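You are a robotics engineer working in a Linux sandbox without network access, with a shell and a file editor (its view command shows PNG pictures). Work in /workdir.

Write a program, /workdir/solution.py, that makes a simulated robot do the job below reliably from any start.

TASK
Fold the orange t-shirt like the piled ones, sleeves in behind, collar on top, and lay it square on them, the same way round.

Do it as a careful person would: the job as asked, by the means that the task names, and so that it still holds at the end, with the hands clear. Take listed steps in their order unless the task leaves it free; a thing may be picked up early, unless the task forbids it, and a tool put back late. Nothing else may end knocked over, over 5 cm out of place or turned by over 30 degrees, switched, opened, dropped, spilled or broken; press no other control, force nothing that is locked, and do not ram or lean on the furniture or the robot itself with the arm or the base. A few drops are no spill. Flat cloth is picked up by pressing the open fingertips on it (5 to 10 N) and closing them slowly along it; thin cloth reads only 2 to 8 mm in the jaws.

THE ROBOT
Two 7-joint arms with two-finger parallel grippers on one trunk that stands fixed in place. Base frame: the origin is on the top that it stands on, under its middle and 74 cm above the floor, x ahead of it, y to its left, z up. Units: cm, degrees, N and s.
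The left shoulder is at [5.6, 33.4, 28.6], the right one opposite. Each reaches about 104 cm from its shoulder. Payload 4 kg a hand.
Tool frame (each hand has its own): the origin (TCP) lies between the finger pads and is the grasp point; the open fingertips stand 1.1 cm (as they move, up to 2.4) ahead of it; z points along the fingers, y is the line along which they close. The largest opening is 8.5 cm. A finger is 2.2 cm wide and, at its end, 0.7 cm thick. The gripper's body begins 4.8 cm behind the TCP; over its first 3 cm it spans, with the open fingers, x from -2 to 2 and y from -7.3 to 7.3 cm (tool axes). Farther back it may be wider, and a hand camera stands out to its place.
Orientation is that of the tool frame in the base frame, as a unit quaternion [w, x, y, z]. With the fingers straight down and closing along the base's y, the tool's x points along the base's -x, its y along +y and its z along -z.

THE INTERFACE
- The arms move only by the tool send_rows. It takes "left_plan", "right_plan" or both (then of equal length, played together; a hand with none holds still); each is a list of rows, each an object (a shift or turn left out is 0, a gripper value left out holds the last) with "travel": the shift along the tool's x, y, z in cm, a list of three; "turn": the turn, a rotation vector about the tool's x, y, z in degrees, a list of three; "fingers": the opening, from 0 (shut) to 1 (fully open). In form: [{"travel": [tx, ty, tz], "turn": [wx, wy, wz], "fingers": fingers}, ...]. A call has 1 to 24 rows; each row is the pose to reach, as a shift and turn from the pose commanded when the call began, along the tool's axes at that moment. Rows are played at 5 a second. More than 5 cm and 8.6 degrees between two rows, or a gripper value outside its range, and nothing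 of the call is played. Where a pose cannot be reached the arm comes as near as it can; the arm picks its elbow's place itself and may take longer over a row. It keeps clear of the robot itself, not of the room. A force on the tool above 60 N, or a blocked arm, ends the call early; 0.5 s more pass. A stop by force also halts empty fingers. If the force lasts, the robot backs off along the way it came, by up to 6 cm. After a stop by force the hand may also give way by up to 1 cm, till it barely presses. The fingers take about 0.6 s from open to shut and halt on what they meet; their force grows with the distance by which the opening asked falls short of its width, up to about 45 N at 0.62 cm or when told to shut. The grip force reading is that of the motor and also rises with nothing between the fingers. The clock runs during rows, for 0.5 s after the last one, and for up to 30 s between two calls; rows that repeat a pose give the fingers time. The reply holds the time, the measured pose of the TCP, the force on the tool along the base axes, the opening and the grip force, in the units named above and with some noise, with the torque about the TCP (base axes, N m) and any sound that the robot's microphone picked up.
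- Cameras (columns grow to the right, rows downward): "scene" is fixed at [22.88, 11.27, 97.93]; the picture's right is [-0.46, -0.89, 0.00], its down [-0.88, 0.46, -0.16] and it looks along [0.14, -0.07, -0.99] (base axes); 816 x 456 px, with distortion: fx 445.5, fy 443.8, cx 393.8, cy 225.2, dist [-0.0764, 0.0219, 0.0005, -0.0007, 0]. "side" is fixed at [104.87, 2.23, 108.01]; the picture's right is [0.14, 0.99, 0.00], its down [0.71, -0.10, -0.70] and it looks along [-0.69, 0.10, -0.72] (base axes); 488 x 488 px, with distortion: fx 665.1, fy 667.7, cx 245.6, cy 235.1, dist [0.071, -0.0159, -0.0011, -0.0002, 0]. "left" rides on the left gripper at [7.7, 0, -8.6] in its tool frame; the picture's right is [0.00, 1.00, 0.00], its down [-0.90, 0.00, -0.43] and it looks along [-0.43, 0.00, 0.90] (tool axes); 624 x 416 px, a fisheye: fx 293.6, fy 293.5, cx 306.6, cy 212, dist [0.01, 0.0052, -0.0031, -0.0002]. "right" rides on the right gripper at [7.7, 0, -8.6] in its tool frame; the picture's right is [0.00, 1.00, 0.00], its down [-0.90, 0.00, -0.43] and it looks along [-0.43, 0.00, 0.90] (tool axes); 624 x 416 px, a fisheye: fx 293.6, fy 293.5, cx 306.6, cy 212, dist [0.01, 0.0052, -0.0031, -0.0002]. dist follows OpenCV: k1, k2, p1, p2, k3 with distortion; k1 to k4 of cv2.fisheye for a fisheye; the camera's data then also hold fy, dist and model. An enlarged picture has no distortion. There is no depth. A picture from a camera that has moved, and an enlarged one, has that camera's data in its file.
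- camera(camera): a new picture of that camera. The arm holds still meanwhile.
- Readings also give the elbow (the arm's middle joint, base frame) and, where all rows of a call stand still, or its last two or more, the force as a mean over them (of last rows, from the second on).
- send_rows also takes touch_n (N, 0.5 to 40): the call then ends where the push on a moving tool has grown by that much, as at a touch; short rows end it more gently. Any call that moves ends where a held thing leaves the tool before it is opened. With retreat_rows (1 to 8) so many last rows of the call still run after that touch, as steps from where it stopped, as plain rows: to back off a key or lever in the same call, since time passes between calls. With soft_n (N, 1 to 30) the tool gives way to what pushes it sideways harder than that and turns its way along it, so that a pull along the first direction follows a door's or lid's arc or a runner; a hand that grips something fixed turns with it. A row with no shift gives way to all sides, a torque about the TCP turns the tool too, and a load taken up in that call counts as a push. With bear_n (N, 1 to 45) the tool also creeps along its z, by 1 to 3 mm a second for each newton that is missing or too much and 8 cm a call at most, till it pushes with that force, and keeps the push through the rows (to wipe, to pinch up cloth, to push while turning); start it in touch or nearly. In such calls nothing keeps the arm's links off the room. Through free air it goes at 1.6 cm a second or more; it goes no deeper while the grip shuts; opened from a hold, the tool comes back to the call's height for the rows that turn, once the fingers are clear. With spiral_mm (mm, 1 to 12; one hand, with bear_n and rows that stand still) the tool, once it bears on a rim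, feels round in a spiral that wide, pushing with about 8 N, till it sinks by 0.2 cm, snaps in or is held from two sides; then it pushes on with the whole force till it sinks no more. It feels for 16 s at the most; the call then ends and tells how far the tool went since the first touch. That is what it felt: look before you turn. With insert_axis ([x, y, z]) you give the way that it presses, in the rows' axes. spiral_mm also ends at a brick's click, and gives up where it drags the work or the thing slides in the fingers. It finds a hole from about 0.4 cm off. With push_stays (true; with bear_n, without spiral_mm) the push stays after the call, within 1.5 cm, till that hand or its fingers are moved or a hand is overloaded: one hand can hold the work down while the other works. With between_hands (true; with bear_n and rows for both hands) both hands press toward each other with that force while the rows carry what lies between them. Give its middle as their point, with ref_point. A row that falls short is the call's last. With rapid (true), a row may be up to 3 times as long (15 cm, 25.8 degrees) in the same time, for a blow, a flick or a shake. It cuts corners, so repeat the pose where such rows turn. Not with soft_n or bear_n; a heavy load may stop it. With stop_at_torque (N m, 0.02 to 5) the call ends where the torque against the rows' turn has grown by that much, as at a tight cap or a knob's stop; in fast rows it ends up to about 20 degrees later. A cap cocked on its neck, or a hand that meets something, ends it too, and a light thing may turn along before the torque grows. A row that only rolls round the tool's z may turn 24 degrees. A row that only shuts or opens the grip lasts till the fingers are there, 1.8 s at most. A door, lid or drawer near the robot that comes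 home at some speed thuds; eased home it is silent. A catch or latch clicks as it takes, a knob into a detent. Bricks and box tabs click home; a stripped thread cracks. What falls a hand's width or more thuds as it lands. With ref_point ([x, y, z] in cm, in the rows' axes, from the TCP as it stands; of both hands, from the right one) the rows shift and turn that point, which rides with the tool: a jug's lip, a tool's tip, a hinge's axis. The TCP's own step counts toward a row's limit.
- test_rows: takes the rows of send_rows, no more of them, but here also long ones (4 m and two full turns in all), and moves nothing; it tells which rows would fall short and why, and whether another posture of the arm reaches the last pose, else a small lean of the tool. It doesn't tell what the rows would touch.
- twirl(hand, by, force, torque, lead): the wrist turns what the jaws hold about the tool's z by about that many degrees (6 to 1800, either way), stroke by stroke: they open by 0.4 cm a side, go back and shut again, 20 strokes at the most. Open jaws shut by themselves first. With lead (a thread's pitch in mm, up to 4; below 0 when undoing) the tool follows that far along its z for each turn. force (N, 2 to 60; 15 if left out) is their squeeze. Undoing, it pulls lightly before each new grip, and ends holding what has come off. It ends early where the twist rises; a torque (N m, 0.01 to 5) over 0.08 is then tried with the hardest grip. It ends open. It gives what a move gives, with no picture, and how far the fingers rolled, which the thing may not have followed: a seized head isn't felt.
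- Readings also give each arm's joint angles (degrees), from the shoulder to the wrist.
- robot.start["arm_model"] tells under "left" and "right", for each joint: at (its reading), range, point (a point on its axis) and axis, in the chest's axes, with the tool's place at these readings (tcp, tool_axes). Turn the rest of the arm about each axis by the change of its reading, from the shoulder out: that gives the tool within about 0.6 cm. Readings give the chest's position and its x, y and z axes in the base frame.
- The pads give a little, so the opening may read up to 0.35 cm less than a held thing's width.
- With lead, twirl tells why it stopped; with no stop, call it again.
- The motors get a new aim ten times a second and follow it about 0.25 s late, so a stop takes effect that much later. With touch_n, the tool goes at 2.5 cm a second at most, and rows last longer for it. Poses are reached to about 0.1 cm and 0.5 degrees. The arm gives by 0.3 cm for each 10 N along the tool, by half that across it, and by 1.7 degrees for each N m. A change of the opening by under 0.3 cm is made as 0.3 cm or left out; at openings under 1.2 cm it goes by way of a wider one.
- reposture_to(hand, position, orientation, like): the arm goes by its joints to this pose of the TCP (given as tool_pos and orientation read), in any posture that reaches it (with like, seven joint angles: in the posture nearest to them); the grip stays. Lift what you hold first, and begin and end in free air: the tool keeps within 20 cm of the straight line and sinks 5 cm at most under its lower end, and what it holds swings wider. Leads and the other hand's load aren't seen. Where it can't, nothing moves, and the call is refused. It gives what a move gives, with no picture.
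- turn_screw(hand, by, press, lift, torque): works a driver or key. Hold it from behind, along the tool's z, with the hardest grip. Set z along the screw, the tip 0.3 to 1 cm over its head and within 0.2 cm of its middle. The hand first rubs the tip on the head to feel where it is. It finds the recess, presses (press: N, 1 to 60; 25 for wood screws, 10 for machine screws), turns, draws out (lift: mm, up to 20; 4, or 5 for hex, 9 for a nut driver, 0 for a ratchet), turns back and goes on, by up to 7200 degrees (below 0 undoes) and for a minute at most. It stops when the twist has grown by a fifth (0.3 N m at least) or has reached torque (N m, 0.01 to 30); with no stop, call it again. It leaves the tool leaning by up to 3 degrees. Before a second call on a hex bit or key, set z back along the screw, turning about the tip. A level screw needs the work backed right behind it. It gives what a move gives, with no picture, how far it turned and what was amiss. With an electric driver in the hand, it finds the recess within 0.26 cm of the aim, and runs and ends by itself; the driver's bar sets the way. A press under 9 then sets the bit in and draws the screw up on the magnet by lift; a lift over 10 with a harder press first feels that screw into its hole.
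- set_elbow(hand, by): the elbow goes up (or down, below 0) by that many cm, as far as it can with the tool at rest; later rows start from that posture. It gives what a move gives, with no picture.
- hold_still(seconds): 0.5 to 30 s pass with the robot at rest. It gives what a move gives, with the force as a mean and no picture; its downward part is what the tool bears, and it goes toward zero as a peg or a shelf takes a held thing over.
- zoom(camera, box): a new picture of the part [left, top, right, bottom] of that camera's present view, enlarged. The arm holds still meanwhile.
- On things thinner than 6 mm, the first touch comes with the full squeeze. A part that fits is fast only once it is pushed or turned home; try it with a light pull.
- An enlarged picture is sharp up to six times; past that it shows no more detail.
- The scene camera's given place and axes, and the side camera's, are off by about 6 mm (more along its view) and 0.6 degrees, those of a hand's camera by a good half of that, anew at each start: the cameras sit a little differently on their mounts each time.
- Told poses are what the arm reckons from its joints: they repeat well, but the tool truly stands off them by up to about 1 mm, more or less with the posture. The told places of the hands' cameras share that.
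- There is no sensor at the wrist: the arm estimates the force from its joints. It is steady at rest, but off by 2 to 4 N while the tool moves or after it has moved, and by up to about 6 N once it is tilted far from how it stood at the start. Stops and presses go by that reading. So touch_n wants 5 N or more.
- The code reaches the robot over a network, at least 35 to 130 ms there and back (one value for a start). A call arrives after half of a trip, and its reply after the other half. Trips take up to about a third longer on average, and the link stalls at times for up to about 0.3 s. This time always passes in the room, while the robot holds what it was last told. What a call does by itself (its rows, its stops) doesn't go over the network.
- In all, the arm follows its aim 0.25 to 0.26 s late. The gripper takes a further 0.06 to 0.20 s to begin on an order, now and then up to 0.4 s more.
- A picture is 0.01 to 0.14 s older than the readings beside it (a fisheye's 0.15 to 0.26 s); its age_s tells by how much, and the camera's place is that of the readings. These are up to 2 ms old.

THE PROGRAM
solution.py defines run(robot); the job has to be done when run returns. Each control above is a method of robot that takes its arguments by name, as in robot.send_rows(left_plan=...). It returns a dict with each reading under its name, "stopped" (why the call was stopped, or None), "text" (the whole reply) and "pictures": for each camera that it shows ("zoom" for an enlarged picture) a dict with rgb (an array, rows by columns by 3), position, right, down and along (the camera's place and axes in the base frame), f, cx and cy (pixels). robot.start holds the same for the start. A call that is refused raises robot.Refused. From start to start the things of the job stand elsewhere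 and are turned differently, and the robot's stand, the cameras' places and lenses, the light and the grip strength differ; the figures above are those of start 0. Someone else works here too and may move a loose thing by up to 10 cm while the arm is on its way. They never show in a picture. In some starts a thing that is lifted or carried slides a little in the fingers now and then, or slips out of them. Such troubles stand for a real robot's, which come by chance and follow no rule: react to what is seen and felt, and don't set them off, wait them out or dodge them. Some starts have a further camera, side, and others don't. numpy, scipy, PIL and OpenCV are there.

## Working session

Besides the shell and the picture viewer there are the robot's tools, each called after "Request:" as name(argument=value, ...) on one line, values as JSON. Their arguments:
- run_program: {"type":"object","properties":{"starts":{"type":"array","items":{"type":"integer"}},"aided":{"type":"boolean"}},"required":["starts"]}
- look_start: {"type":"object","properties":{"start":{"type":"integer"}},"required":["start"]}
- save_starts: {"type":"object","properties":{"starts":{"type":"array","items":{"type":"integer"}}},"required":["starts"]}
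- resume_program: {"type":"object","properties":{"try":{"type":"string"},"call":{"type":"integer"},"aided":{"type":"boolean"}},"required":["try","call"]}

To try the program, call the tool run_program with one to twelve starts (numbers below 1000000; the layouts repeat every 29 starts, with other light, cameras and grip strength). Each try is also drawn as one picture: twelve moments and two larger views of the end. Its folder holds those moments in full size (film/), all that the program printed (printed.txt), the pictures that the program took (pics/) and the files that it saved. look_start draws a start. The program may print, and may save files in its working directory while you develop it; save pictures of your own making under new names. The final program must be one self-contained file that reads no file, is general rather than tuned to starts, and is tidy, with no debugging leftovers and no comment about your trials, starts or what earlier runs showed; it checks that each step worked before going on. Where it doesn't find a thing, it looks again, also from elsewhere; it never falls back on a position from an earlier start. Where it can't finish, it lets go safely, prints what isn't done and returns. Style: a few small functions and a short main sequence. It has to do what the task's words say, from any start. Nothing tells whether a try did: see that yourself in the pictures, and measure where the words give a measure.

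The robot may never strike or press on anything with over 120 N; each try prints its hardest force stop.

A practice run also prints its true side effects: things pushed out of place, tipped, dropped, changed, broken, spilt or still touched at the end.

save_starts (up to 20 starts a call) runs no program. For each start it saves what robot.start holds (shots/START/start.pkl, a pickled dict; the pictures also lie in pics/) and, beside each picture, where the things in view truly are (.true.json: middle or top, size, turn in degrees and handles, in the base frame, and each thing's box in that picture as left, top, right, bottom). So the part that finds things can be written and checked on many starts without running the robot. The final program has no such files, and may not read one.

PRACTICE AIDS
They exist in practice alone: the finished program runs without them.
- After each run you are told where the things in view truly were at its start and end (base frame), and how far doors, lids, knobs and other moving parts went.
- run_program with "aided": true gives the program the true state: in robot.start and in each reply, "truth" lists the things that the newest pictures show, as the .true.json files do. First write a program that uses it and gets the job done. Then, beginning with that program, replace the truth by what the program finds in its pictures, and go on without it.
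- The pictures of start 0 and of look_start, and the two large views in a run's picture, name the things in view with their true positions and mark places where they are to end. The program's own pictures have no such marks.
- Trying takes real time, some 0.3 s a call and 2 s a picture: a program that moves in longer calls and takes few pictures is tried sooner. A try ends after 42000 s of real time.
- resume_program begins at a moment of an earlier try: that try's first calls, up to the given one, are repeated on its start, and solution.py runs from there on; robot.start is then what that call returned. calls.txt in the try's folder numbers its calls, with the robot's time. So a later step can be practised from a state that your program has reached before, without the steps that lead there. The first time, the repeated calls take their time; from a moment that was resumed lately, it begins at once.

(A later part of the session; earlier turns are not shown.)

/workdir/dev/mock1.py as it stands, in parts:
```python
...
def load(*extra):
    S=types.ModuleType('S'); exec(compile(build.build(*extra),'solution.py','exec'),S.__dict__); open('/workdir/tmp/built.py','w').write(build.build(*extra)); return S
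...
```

View /workdir/tmp/s5.png

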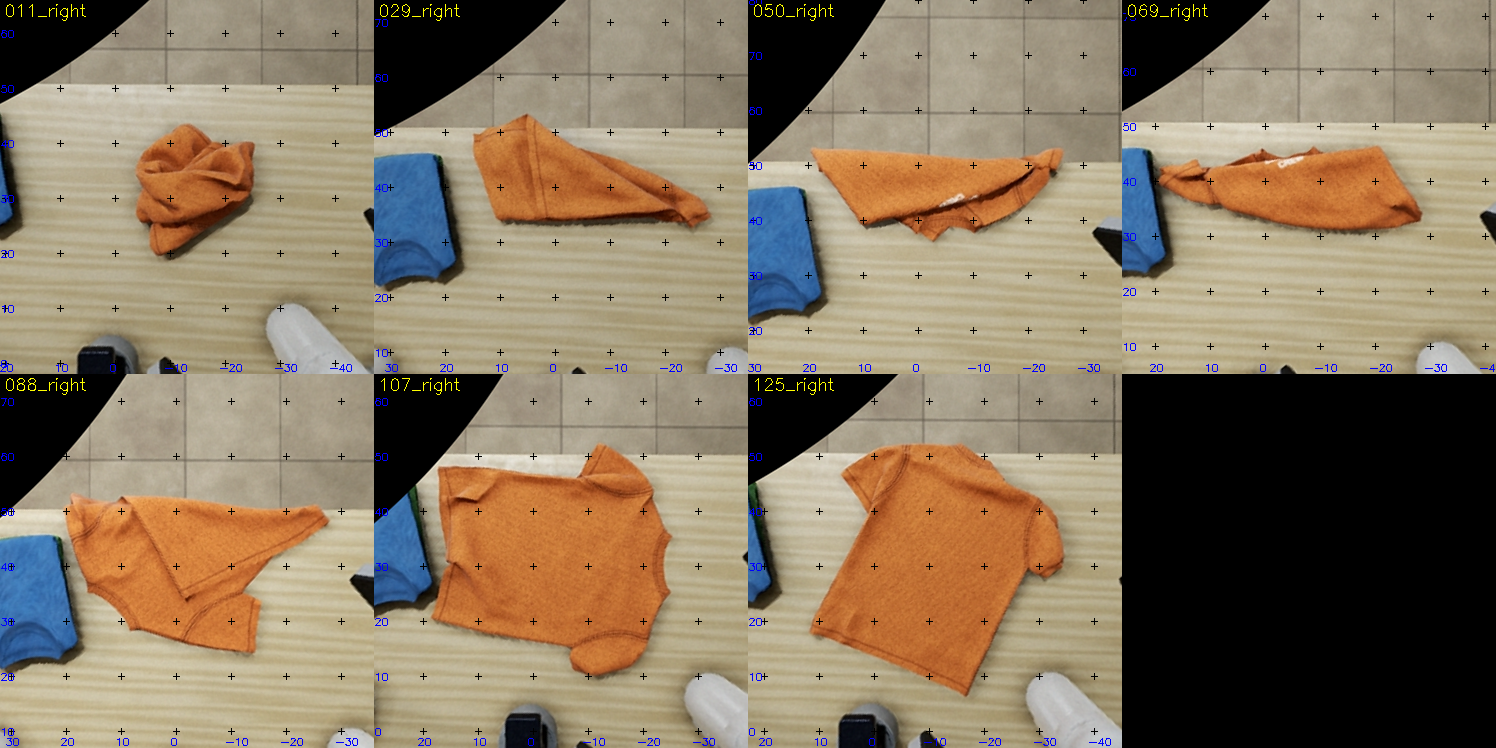

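View /workdir/tmp/s20.png

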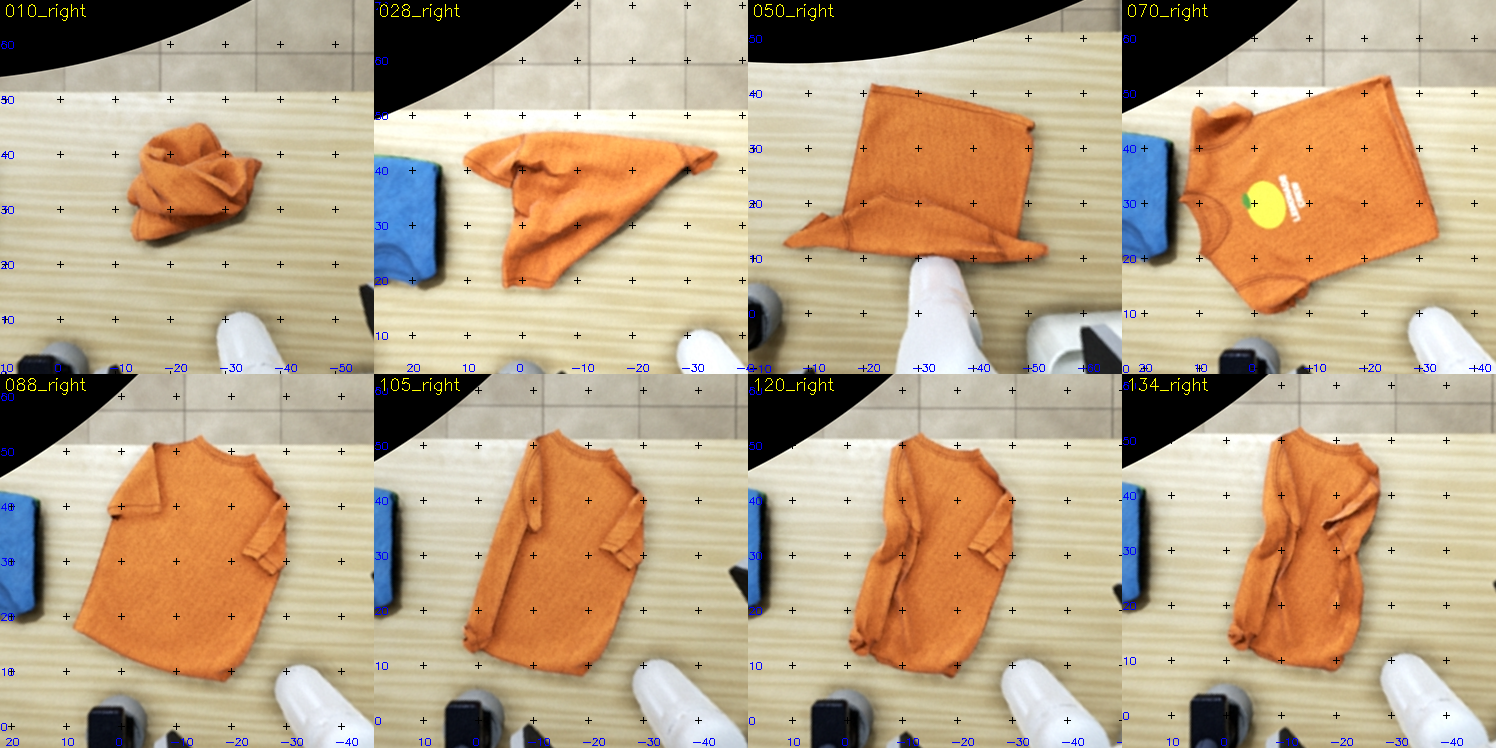

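View /workdir/tmp/s12.png

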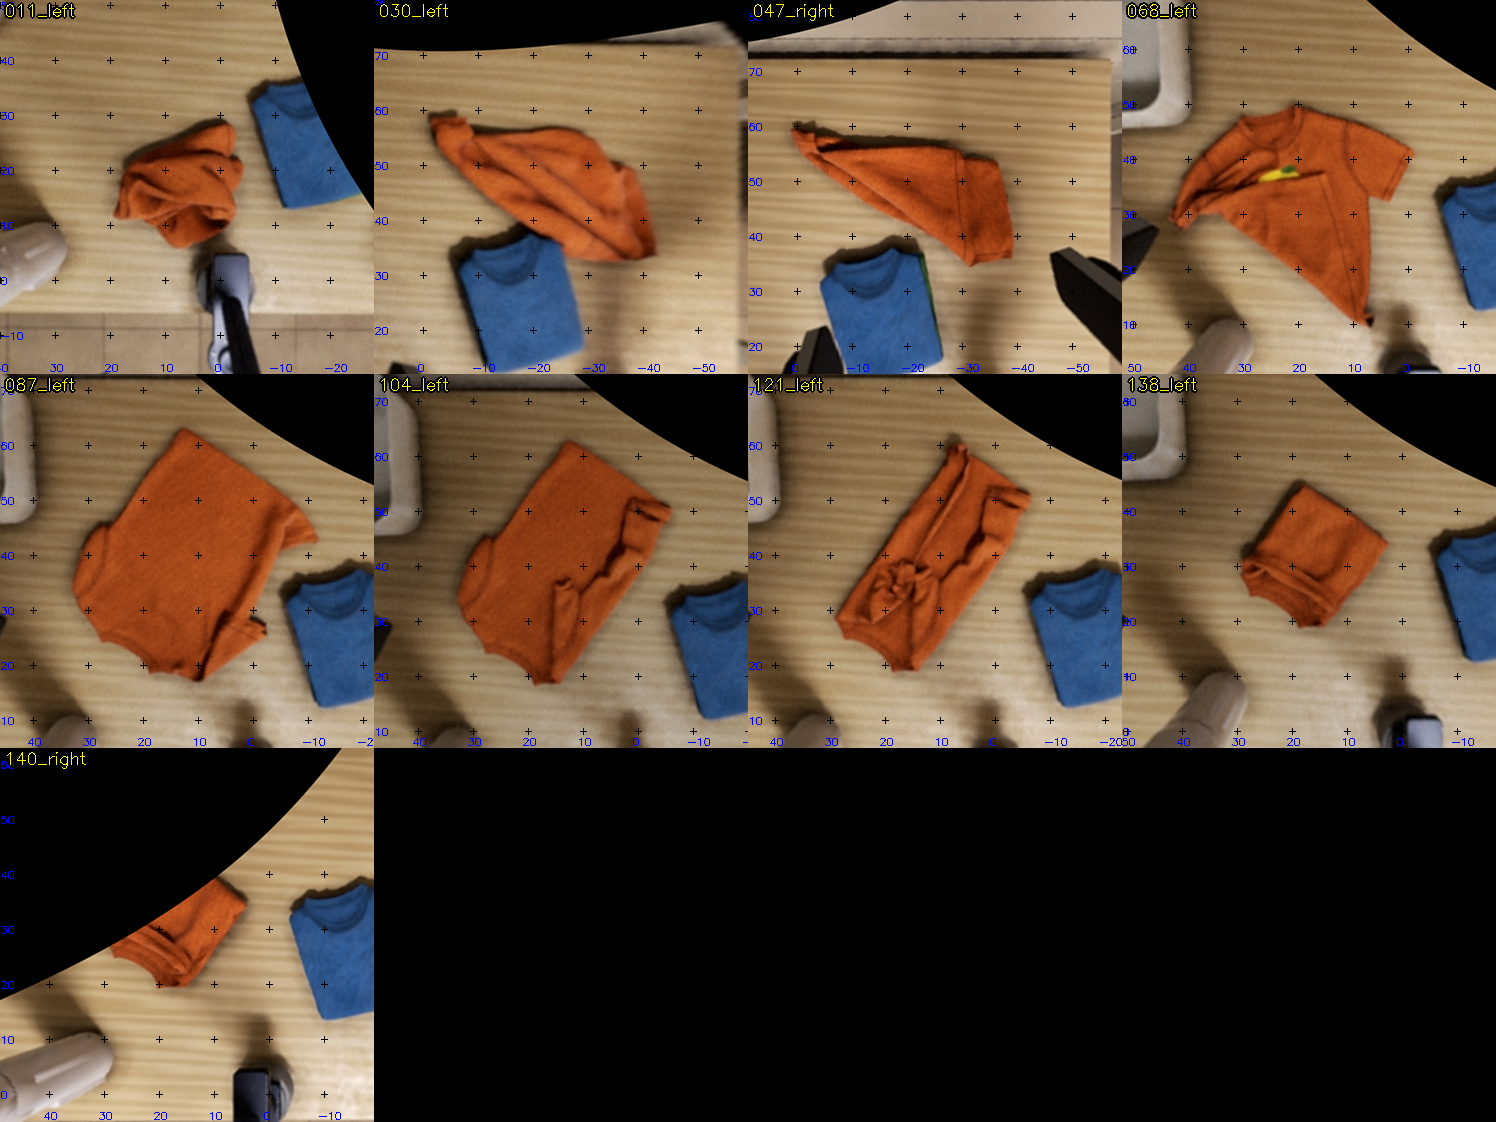

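View /workdir/tmp/s24.png

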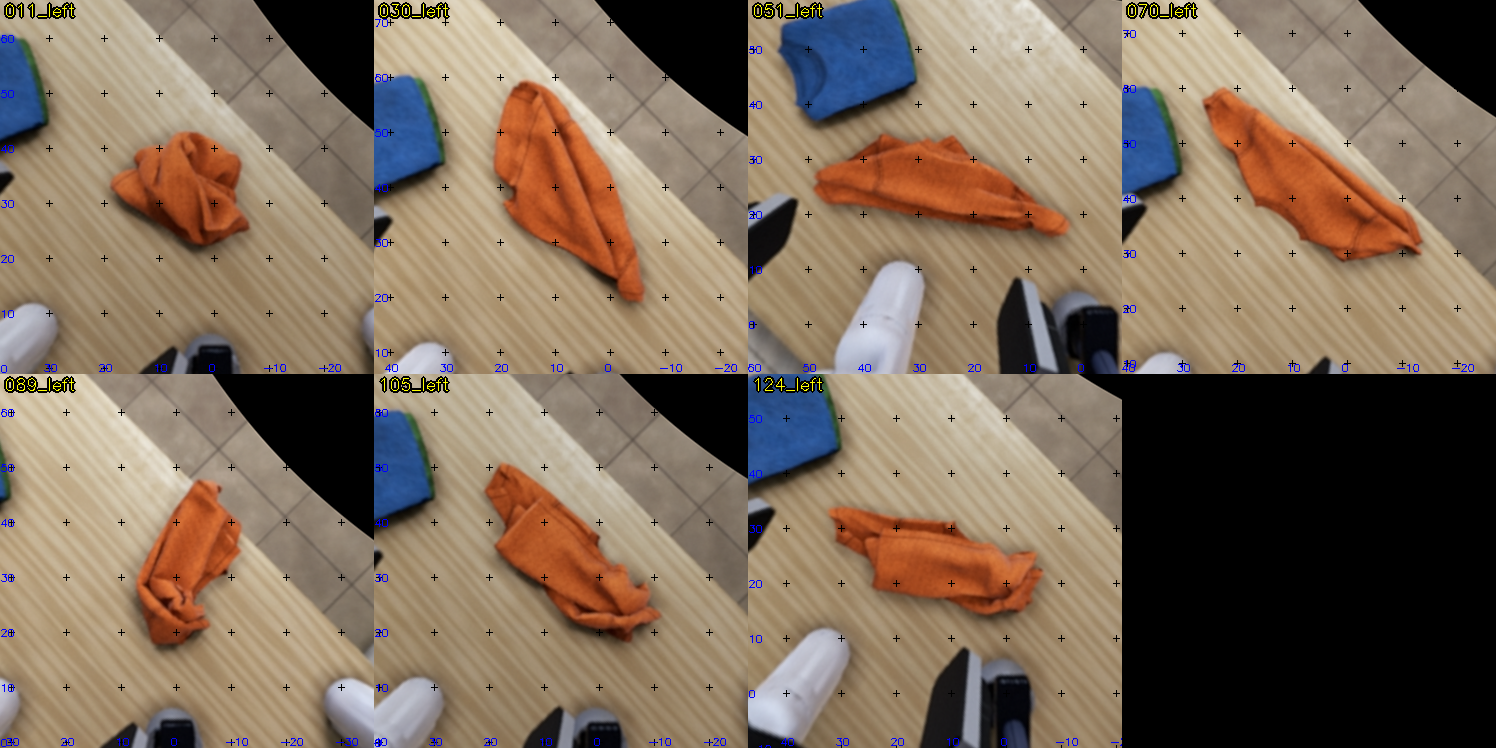

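```bash
cd /workdir; for s in 20 12; do grep -v '^   ' runs/013_start$s/log.txt | sed -e 's/ q\[[^]]*\]//g' -e 's/!! None.*//' -e 's/ TRUTH.*//' | grep -B1 'press_and_close' | cut -c1-190 | grep -v '^--' | head -34; done
```

```text
11 t25.0 w75 lay_flat/draw_out/pinch  | r [26.1,-15.6,1.6,-34.7,-14.3,10] F[-0,-1,-2] w3.04 ff0 
12 t26.4 w119 draw_out/pinch/press_and_close  | r [26.1,-15.5,0.7,-35.2,-14.2,10.2] F[1,-2,3] w3.04 ff0 !! stopped in row 1 (right hand): the force on the tool changed by as much as was aske
13 t29.3 w227 draw_out/pinch/press_and_close  | r [26.1,-15.5,0.7,-35.1,-14.1,10] F[2,-1,4] w0.43 ff44 
27 t51.2 w674 lay_flat/open_out/pinch  | l [41.6,8.5,1.3,-82.9,-0.1,0.1] F[1,-1,1] w2.96 ff0 | r [42.4,-33.3,1.4,-71.8,-1.6,4.8] F[1,-2,-2] w2.96 ff0 
28 t52.6 w707 open_out/pinch/press_and_close  | l [41.6,8.5,0.2,-82.9,0,0] F[-0,0,2] w2.96 ff0 !! stopped in row 1 (left hand): the force on the tool changed by as much as was asked; the com
29 t54.1 w745 open_out/pinch/press_and_close  | r [42.4,-33.3,0.3,-71.8,-1.5,4.8] F[1,-0,1] w2.96 ff0 !! stopped in row 1 (right hand): the force on the tool changed by as much as was asked;
30 t74.6 w1458 open_out/pinch/press_and_close  | l [41.7,8.5,0.3,-82.9,0.1,-0.1] F[-0,-1,3] w0.35 ff11 | r [42.4,-33.4,0.3,-71.8,-1.8,4.8] F[0,0,2] w0.49 ff44 
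44 t97.7 w2000 lay_flat/spread/pinch  | l [39.4,-23.7,1.4,52.5,-0.1,-0.1] F[1,0,0] w3.07 ff0 | r [33.6,-49.7,1.6,52.7,-9.5,-12.4] F[3,-2,-0] w3.04 ff0 
45 t99.1 w2026 spread/pinch/press_and_close  | l [39.4,-23.8,0.2,52.5,-0.1,-0.1] F[0,-1,2] w3.07 ff0 !! stopped in row 1 (left hand): the force on the tool changed by as much as was asked; t
46 t100.5 w2053 spread/pinch/press_and_close  | r [33.7,-49.7,0.4,52.7,-9.6,-12.3] F[0,-1,2] w3.04 ff0 !! stopped in row 1 (right hand): the force on the tool changed by as much as was asked
47 t107.0 w2242 spread/pinch/press_and_close  | l [38.5,-23.1,0.3,52.5,0.1,-0.1] F[0,-1,4] w0.23 ff12 | r [32.7,-48.9,0.5,52.9,-9.5,-12.3] F[1,-2,2] w0.32 ff10 
60 t135.8 w2621 lay_flat/spread/pinch  | l [36.7,10.6,1.3,-5.3,-1.7,0.3] F[1,-0,2] w3.04 ff0 | r [17.1,3.8,1.3,19.9,-1.6,-0.7] F[2,-1,-1] w2.99 ff0 
61 t137.3 w2644 spread/pinch/press_and_close  | l [36.6,10.5,0.2,-5.3,-1.7,0.2] F[0,0,3] w3.04 ff0 !! stopped in row 1 (left hand): the force on the tool changed by as much as was asked; the
62 t138.7 w2674 spread/pinch/press_and_close  | r [17.1,3.7,0.2,19.8,-1.6,-0.9] F[1,-2,2] w2.99 ff1 !! stopped in row 1 (right hand): the force on the tool changed by as much as was asked; t
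63 t145.3 w2855 spread/pinch/press_and_close  | l [36.5,9.3,0.2,-5.3,-1.6,0.2] F[1,-1,3] w0.23 ff14 | r [17.6,2.6,0.3,19.9,-1.6,-0.6] F[-0,-1,3] w0.35 ff44 
78 t170.0 w3378 fold_side/fold_over/pinch  | l [18.6,7,1.5,-19.5,-8.4,2.8] F[0,-0,2] w2.99 ff0 | r [40.2,0.5,1.3,-19.3,0.2,0.1] F[-0,-2,1] w2.99 ff0 
79 t171.5 w3406 fold_over/pinch/press_and_close  | l [18.6,7.1,0.5,-19.5,-8.4,2.7] F[1,0,4] w2.99 ff0 !! stopped in row 1 (left hand): the force on the tool changed by as much as was asked; 
80 t172.9 w3441 fold_over/pinch/press_and_close  | r [40.3,0.6,0.4,-19.3,0.2,-0] F[1,-2,0] w2.99 ff0 !! stopped in row 1 (right hand): the force on the tool changed by as much as was asked; 
81 t179.4 w3667 fold_over/pinch/press_and_close  | l [18.1,5.8,0.5,-19.5,-8.5,2.7] F[1,0,4] w0.23 ff17 | r [39.8,-0.7,0.5,-19.3,0.2,0.1] F[1,0,3] w0.41 ff14 
91 t193.9 w3857 fold_side/fold_over/pinch  | l [15.4,1.4,1.5,-13.8,-6.8,1.6] F[-0,0,1] w2.96 ff0 | r [33,-3.9,1.4,-14.2,-12,3.2] F[2,-2,-1] w2.96 ff0 
92 t195.3 w3893 fold_over/pinch/press_and_close  | l [15.5,1.3,0.6,-13.8,-6.9,1.5] F[0,1,4] w2.96 ff0 !! stopped in row 1 (left hand): the force on the tool changed by as much as was asked; 
93 t196.6 w3938 fold_over/pinch/press_and_close  | r [33,-3.9,0.6,-14.2,-11.9,3.1] F[1,-3,-1] w2.99 ff0 !! stopped in row 1 (right hand): the force on the tool changed by as much as was aske
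94 t203.2 w4178 fold_over/pinch/press_and_close  | l [15.1,0.1,0.8,-13.8,-7,1.7] F[1,1,3] w0.32 ff17 | r [32.7,-5.1,0.7,-14.1,-11.9,3.2] F[-0,-0,0] w0.29 ff44 
104 t222.5 w4375 fold_side/fold_over/pinch  | l [29.1,-28.1,1.4,-194.3,0,0] F[0,0,1] w3.04 ff0 
105 t224.0 w4410 fold_over/pinch/press_and_close  | l [29.1,-28.2,0.4,-194.3,0,0] F[-0,0,4] w3.04 ff0 !! stopped in row 1 (left hand): the force on the tool changed by as much as was asked; 
106 t226.3 w4488 fold_over/pinch/press_and_close  | l [29.3,-26.9,0.5,-193.9,-0.4,-0.1] F[-1,-1,3] w0.52 ff44 
118 t245.8 w4664 fold_side/fold_over/pinch  | l [9.6,-19.8,1.5,-197.5,5.3,-2] F[-0,0,1] w3.04 ff0 | r [23.4,-23.7,1.7,-17.5,-18.7,6.3] F[2,-1,-0] w2.96 ff0 
119 t247.3 w4706 fold_over/pinch/press_and_close  | l [9.6,-19.8,0.3,-197.5,4.8,-1.7] F[0,0,3] w3.04 ff0 !! stopped in row 1 (left hand): the force on the tool changed by as much as was aske
120 t248.7 w4742 fold_over/pinch/press_and_close  | r [23.4,-23.6,0.6,-17.5,-18.5,6.1] F[1,-1,1] w2.96 ff0 !! stopped in row 1 (right hand): the force on the tool changed by as much as was a
121 t251.1 w4802 fold_over/pinch/press_and_close  | l [10,-18.6,0.4,-197.6,4.8,-1.9] F[-1,-1,2] w0.49 ff43 | r [23.7,-22.4,0.6,-17.1,-18.4,6] F[1,-1,4] w0.29 ff43 
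11 t26.8 w73 lay_flat/draw_out/pinch  | r [26.9,-0.4,1.4,-36.9,1.5,-1] F[-1,0,1] w3.05 ff0 
12 t28.2 w119 draw_out/pinch/press_and_close  | r [26.9,-0.3,0.3,-36.9,1.5,-1] F[0,-0,3] w3.05 ff1 !! stopped in row 1 (right hand): the force on the tool changed by as much as was asked; th
13 t30.8 w206 draw_out/pinch/press_and_close  | r [26.9,-0.3,0.4,-36.7,1.5,-0.9] F[0,-0,4] w0.41 ff22 
26 t62.1 w747 lay_flat/draw_out/pinch  | r [57.5,-2.8,1.2,54.5,-0.1,0.1] F[1,-1,-0] w3.0 ff0 
27 t63.5 w795 draw_out/pinch/press_and_close  | r [57.5,-2.8,0.3,54.5,-0.2,0.2] F[-0,-1,2] w3.05 ff0 !! stopped in row 1 (right hand): the force on the tool changed by as much as was asked; 
28 t66.5 w911 draw_out/pinch/press_and_close  | r [57.5,-2.8,0.3,54.5,-0.1,-0.1] F[-1,-1,3] w0.48 ff22 
41 t88.7 w1350 lay_flat/open_out/pinch  | l [58.2,-0.6,1.2,54.1,0,0] F[0,-1,0] w3.0 ff0 | r [37.6,-37.3,1.5,46.4,-6,-6.7] F[1,-0,1] w3.0 ff0 
42 t90.2 w1395 open_out/pinch/press_and_close  | l [58.3,-0.7,0.2,54.1,-0.1,-0.1] F[0,-1,1] w3.05 ff0 !! stopped in row 1 (left hand): the force on the tool changed by as much as was asked; 
43 t91.5 w1444 open_out/pinch/press_and_close  | r [37.7,-37.3,0.6,46.4,-6,-6.7] F[0,-1,4] w3.05 ff0 !! stopped in row 1 (right hand): the force on the tool changed by as much as was asked; 
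44 t98.7 w1685 open_out/pinch/press_and_close  | l [58.2,-0.7,0.2,54,-0.2,-0.2] F[0,-1,2] w0.53 ff22 | r [37.7,-37.3,0.6,46.4,-6,-6.6] F[1,-2,3] w0.19 ff22 
58 t126.3 w2097 lay_flat/spread/pinch  | l [43.1,33.8,1.5,100.7,-1.2,6.6] F[1,-2,0] w2.95 ff0 | r [46.7,14.3,1.4,100.8,-1.5,6.9] F[1,-1,0] w3.05 ff0 
59 t127.8 w2130 spread/pinch/press_and_close  | l [43,33.8,0.3,100.7,-1.3,6.7] F[-1,-1,2] w2.95 ff0 !! stopped in row 1 (left hand): the force on the tool changed by as much as was asked; th
60 t129.3 w2171 spread/pinch/press_and_close  | r [46.7,14.2,0.3,100.8,-1.5,6.9] F[0,-1,2] w3.05 ff0 !! stopped in row 1 (right hand): the force on the tool changed by as much as was asked; 
61 t135.8 w2351 spread/pinch/press_and_close  | l [41.7,33.5,0.3,100.6,-1.1,6.6] F[1,-1,3] w0.36 ff3 | r [45.5,14,0.3,100.8,-1.5,6.9] F[2,-1,3] w0.31 ff9 
76 t162.0 w2676 fold_side/fold_over/pinch  | l [26,-0.5,1.4,-34.6,-1.5,0.9] F[1,0,1] w2.95 ff0 | r [44.1,-10.3,1.3,-35,-0.1,0] F[0,-1,0] w2.95 ff0 
77 t163.4 w2712 fold_over/pinch/press_and_close  | l [26,-0.5,0.3,-34.6,-1.5,1.1] F[0,-1,2] w2.95 ff0 !! stopped in row 1 (left hand): the force on the tool changed by as much as was asked; 
78 t164.8 w2749 fold_over/pinch/press_and_close  | r [44.2,-10.3,0.4,-34.9,0,0.1] F[0,-1,3] w2.95 ff0 !! stopped in row 1 (right hand): the force on the tool changed by as much as was asked;
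79 t171.3 w2951 fold_over/pinch/press_and_close  | l [26.8,0.5,0.4,-34.6,-1.5,1.1] F[-0,-2,2] w0.41 ff6 | r [44.9,-9.4,0.4,-35,0.2,0.3] F[-1,-1,3] w0.43 ff5 
91 t192.4 w3195 fold_side/fold_over/pinch  | l [42,29.3,1.4,-32.8,-2.9,1.8] F[0,-1,0] w2.95 ff0 | r [60.2,13.4,1.6,-7.8,12.1,-1.4] F[1,-2,-1] w3.05 ff0 
92 t193.8 w3220 fold_over/pinch/press_and_close  | l [42,29.4,0.5,-32.8,-3.1,1.7] F[-2,-1,3] w3.0 ff0 !! stopped in row 1 (left hand): the force on the tool changed by as much as was asked; 
93 t195.3 w3251 fold_over/pinch/press_and_close  | r [60.3,13.5,0.5,-7.8,12.1,-1.5] F[-0,-1,1] w3.07 ff0 !! stopped in row 1 (right hand): the force on the tool changed by as much as was ask
94 t201.9 w3425 fold_over/pinch/press_and_close  | l [41.4,28.3,0.6,-32.7,-2.7,1.6] F[1,-0,3] w0.43 ff8 | r [60,12.2,0.6,-7.8,12.1,-1.5] F[-1,0,2] w0.41 ff8 
106 t219.6 w3621 pile_up/fold_over/pinch  | l [58.1,6.4,2,55.2,-9.8,-14.3] F[-0,-1,-0] w3.05 ff0 | r [50,-4.7,1.9,55.3,6.1,8.5] F[0,-1,0] w3.05 ff0 
107 t221.0 w3655 fold_over/pinch/press_and_close  | l [58.1,6.3,1,55.2,-10.1,-14.5] F[0,-1,2] w3.07 ff0 !! stopped in row 1 (left hand): the force on the tool changed by as much as was asked
108 t222.6 w3693 fold_over/pinch/press_and_close  | r [50.1,-4.7,0.7,55.4,5.9,8.7] F[0,-1,2] w3.05 ff1 !! stopped in row 1 (right hand): the force on the tool changed by as much as was asked
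109 t229.1 w3907 fold_over/pinch/press_and_close  | l [57.1,7,1.1,55.4,-10.1,-14.5] F[1,-0,3] w0.36 ff4 | r [49.1,-4,0.7,55.3,6.1,8.9] F[-1,-2,5] w0.43 ff2 
121 t250.7 w4173 pile_up/transfer/pinch  | l [29.1,27.4,3,31.4,-18.2,-10.7] F[0,-2,0] w3.0 ff0 | r [21,15.7,2.7,56.2,4.9,7.2] F[1,-1,2] w3.0 ff0 
122 t252.4 w4228 transfer/pinch/press_and_close  | l [29.2,27.5,1.3,31.4,-18,-10.8] F[0,-2,3] w3.0 ff0 !! stopped in row 1 (left hand): the force on the tool changed by as much as was asked;
123 t254.2 w4291 transfer/pinch/press_and_close  | r [21.1,15.8,0.8,56.3,5,7.1] F[0,-1,3] w3.0 ff0 !! stopped in row 1 (right hand): the force on the tool changed by as much as was asked; th
124 t260.8 w4556 transfer/pinch/press_and_close  | l [29.8,26.5,1.3,31.2,-17.9,-10.7] F[0,-0,3] w0.43 ff5 | r [22.2,15.1,0.9,56.4,4.8,7.3] F[1,-0,4] w0.48 ff4 
```

```bash
cd /workdir; cat dev/rows.py; head -c 1500 runs/013_start20/calls.txt; echo; grep TRUTH runs/013_start20/log.txt | tail -3 | cut -c1-400; python3 -c "
import json;t=json.load(open('/workdir/shots/0/pics/000_scene.true.json'));print(json.dumps(t)[:2500])"
```

```text
"""Recover the rows of a real try by running its own solution.py against its log and pictures."""
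import sys,re,glob,os,types,pickle,numpy as np; sys.path.insert(0,'/workdir/dev')
import cam
from scipy.spatial.transform import Rotation as Rot
def recover(run):
    d=f'/workdir/runs/{run}'; f=f'/workdir/tmp/rows_{run}.pkl'
    if os.path.exists(f): return pickle.load(open(f,'rb'))
    os.chdir('/workdir/tmp'); S=types.ModuleType('S'); exec(open(d+'/solution.py').read(),S.__dict__); S.log=lambda *a:0; S.WALL=1e9
    L=[l for l in open(d+'/log.txt') if re.match(r'\d+ t',l)]; pics=[p for p in sorted(glob.glob(d+'/pics/*.png')) if '/000_' not in p]; out=[]
    class R:
        start=cam.start(int(run.split('start')[1])); st={k:v for k,v in start.items() if k!='pictures'}
        def next(s):
            if len(out)>=len(L): raise S._Out()
            l=L[len(out)]; e=dict(n=len(out)+1,t=float(l.split()[1][1:]),what=l.split()[3],line=l); out.append(e); return l,e
        def camera(s,camera):
            l,e=s.next(); e['pic']=p=pics.pop(0); assert camera in p,(camera,p); m=re.search(r'own (\S+) neck (\S+) open (\S+) top (\S+)',l)
            if m: e['truth']=np.array(eval(m[1])+[eval(m[2])]); e['top']=float(m[4])
            return dict(pictures={camera:cam.load(p)},stopped=None,text='')
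        def send_rows(s,touch_n=None,**k):
            l,e=s.next(); e['touch']=touch_n; e['rows']=[{} for _ in k.get('left_plan') or k.get('right_plan') or []]; e['end']={}; e['w']={}
            for h in S.HANDS:
                p0,R0=np.array(s.st[h+'_tool_pos']),Rot.from_quat(np.roll(s.st[h+'_orientation'],-1))
                for row,r in zip(e['rows'],k.get(h+'_plan') or []): row[h]=(p0+R0.apply(r['travel']),R0*Rot.from_rotvec(r['turn'],degrees=True),r['fingers']*8.5 if 'fingers' in r else None)
                m=re.search(r'\| %s (\S+) F\S+ w(\S+)'%h[0],l)
                if m:
                    P=np.array(eval(m[1]),float); Rr=S.turned(P)[0]; p=P[:3]-Rr.apply([0,0,2.4]); s.st[h+'_tool_pos']=list(p); s.st[h+'_orientation']=list(np.roll(Rr.as_quat(),1)); s.st[h+'_grip_width']=e['w'][h]=float(m[2]); e['end'][h]=(p,Rr)
                    if e['rows'] and not touch_n and np.linalg.norm(e['rows'][-1][h][0]-p)>1: print(run,'off at',e['n'],e['what'],np.linalg.norm(e['rows'][-1][h][0]-p).round(1))
            s.st['stopped']='x' if '!! stopped' in l else None
            return dict(s.st,text='')
        def reposture_to(s,**k): return s.send_rows()
    S.run(R()); print(run,len(out),len(L)); pickle.dump(out,open(f,'wb')); return out
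if __name__=='__main__':
    for r in sys.argv[1:]: recover(r)
1 8.0 s reposture_to
2 15.8 s reposture_to
3 15.9 s camera
4 15.9 s camera
5 18.1 s send_rows
6 18.1 s camera
7 20.1 s send_rows
8 20.2 s camera
9 23.6 s send_rows
10 23.7 s camera
11 25.0 s send_rows
12 26.4 s send_rows
13 29.3 s send_rows
14 32.8 s send_rows
15 36.0 s send_rows
16 36.0 s camera
17 36.1 s camera
18 40.3 s send_rows
19 40.3 s camera
20 40.4 s camera
21 42.3 s send_rows
22 45.3 s send_rows
23 45.3 s camera
24 49.9 s send_rows
25 49.9 s camera
26 50.0 s camera
27 51.2 s send_rows
28 52.6 s send_rows
29 54.1 s send_rows
30 74.6 s send_rows
31 78.1 s send_rows
32 78.2 s camera
33 78.2 s camera
34 80.2 s send_rows
35 83.6 s send_rows
36 83.7 s camera
37 83.7 s camera
38 86.0 s send_rows
39 90.8 s send_rows
40 90.9 s camera
41 96.2 s send_rows
42 96.2 s camera
43 96.3 s camera
44 97.7 s send_rows
45 99.1 s send_rows
46 100.5 s send_rows
47 107.0 s send_rows
48 114.0 s send_rows
49 114.0 s camera
50 114.1 s camera
51 119.5 s send_rows
52 119.6 s camera
53 119.7 s camera
54 122.2 s send_rows
55 127.3 s send_rows
56 127.3 s camera
57 134.3 s send_rows
58 134.3 s camera
59 134.5 s camera
60 135.8 s send_rows
61 137.3 s send_rows
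62 138.7 s send_rows
63 145.3 s send_rows
64 150.0 s send_rows
65 150.1 s camera
66 150.1 s camera
67 154.4 s send_rows
68 154.5 s camera
69 154.6 s camera
70 157.1 s send_rows
71 161.4 s send_rows
72 161.5 s camera
73 164.0 s send_rows
74 164.1 s camera
75 167.9 s send_rows
76 167.9 s camera
77 168.1 s camera
78 170.0 s send_rows
79 171.5 s se
117 t244.2 w4649 fold_over/pinch/check_unmoved right TRUTH own [[10.3,-21.1,0.2],[12.9,-4.7,3.3],[37.9,-9.3,0.6],[34.9,-18.3,1.8]] neck [49.3,-18.5,0.3] open 0.56 top 3.9
123 t252.4 w4841 fold_side/fold_over scene TRUTH own [[12.7,-12.3,1.1],[12.9,-4.5,3.4],[37.9,-9.3,0.6],[35.3,-17.7,0.9]] neck [49,-18.7,0.4] open 0.47 top 4.2
124 t252.4 w4844 fold_side/fold_over side TRUTH own [[12.7,-12.3,1.1],[12.9,-4.5,3.4],[37.9,-9.3,0.6],[35.3,-17.7,0.9]] neck [49,-18.7,0.4] open 0.47 top 4.2
{"time_s": 0.0, "things": [{"name": "orange t-shirt", "centre": [31.3, 1.7, 2.6], "corners": [[20.0, 0.1, 0.8], [32.9, -9.9, 0.5], [41.1, -0.6, 3.1], [35.3, 14.5, 0.7]], "top_z": 7.3, "own_corners": [[31.2, 3.6, 0.1], [27.4, -2.0, 0.1], [25.1, -5.5, 0.5], [35.2, 10.8, 0.1]], "lies_open": 0.24, "neck": [21.0, -3.3, 0.1], "box": [348, 196, 472, 287]}, {"name": "folded blue t-shirt", "centre": [44.4, 28.3, 3.1], "size": [18.9, 22.9, 2.1], "yaw": 28.0, "tilt": 0, "foot_top_z": [2.1, 4.2], "box": [215, 186, 331, 305]}, {"name": "folded green t-shirt", "centre": [45.3, 28.5, 1.0], "size": [18.9, 22.9, 2.1], "yaw": 26.0, "tilt": 0, "foot_top_z": [-0.2, 2.2], "box": [218, 185, 332, 253]}]}
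```

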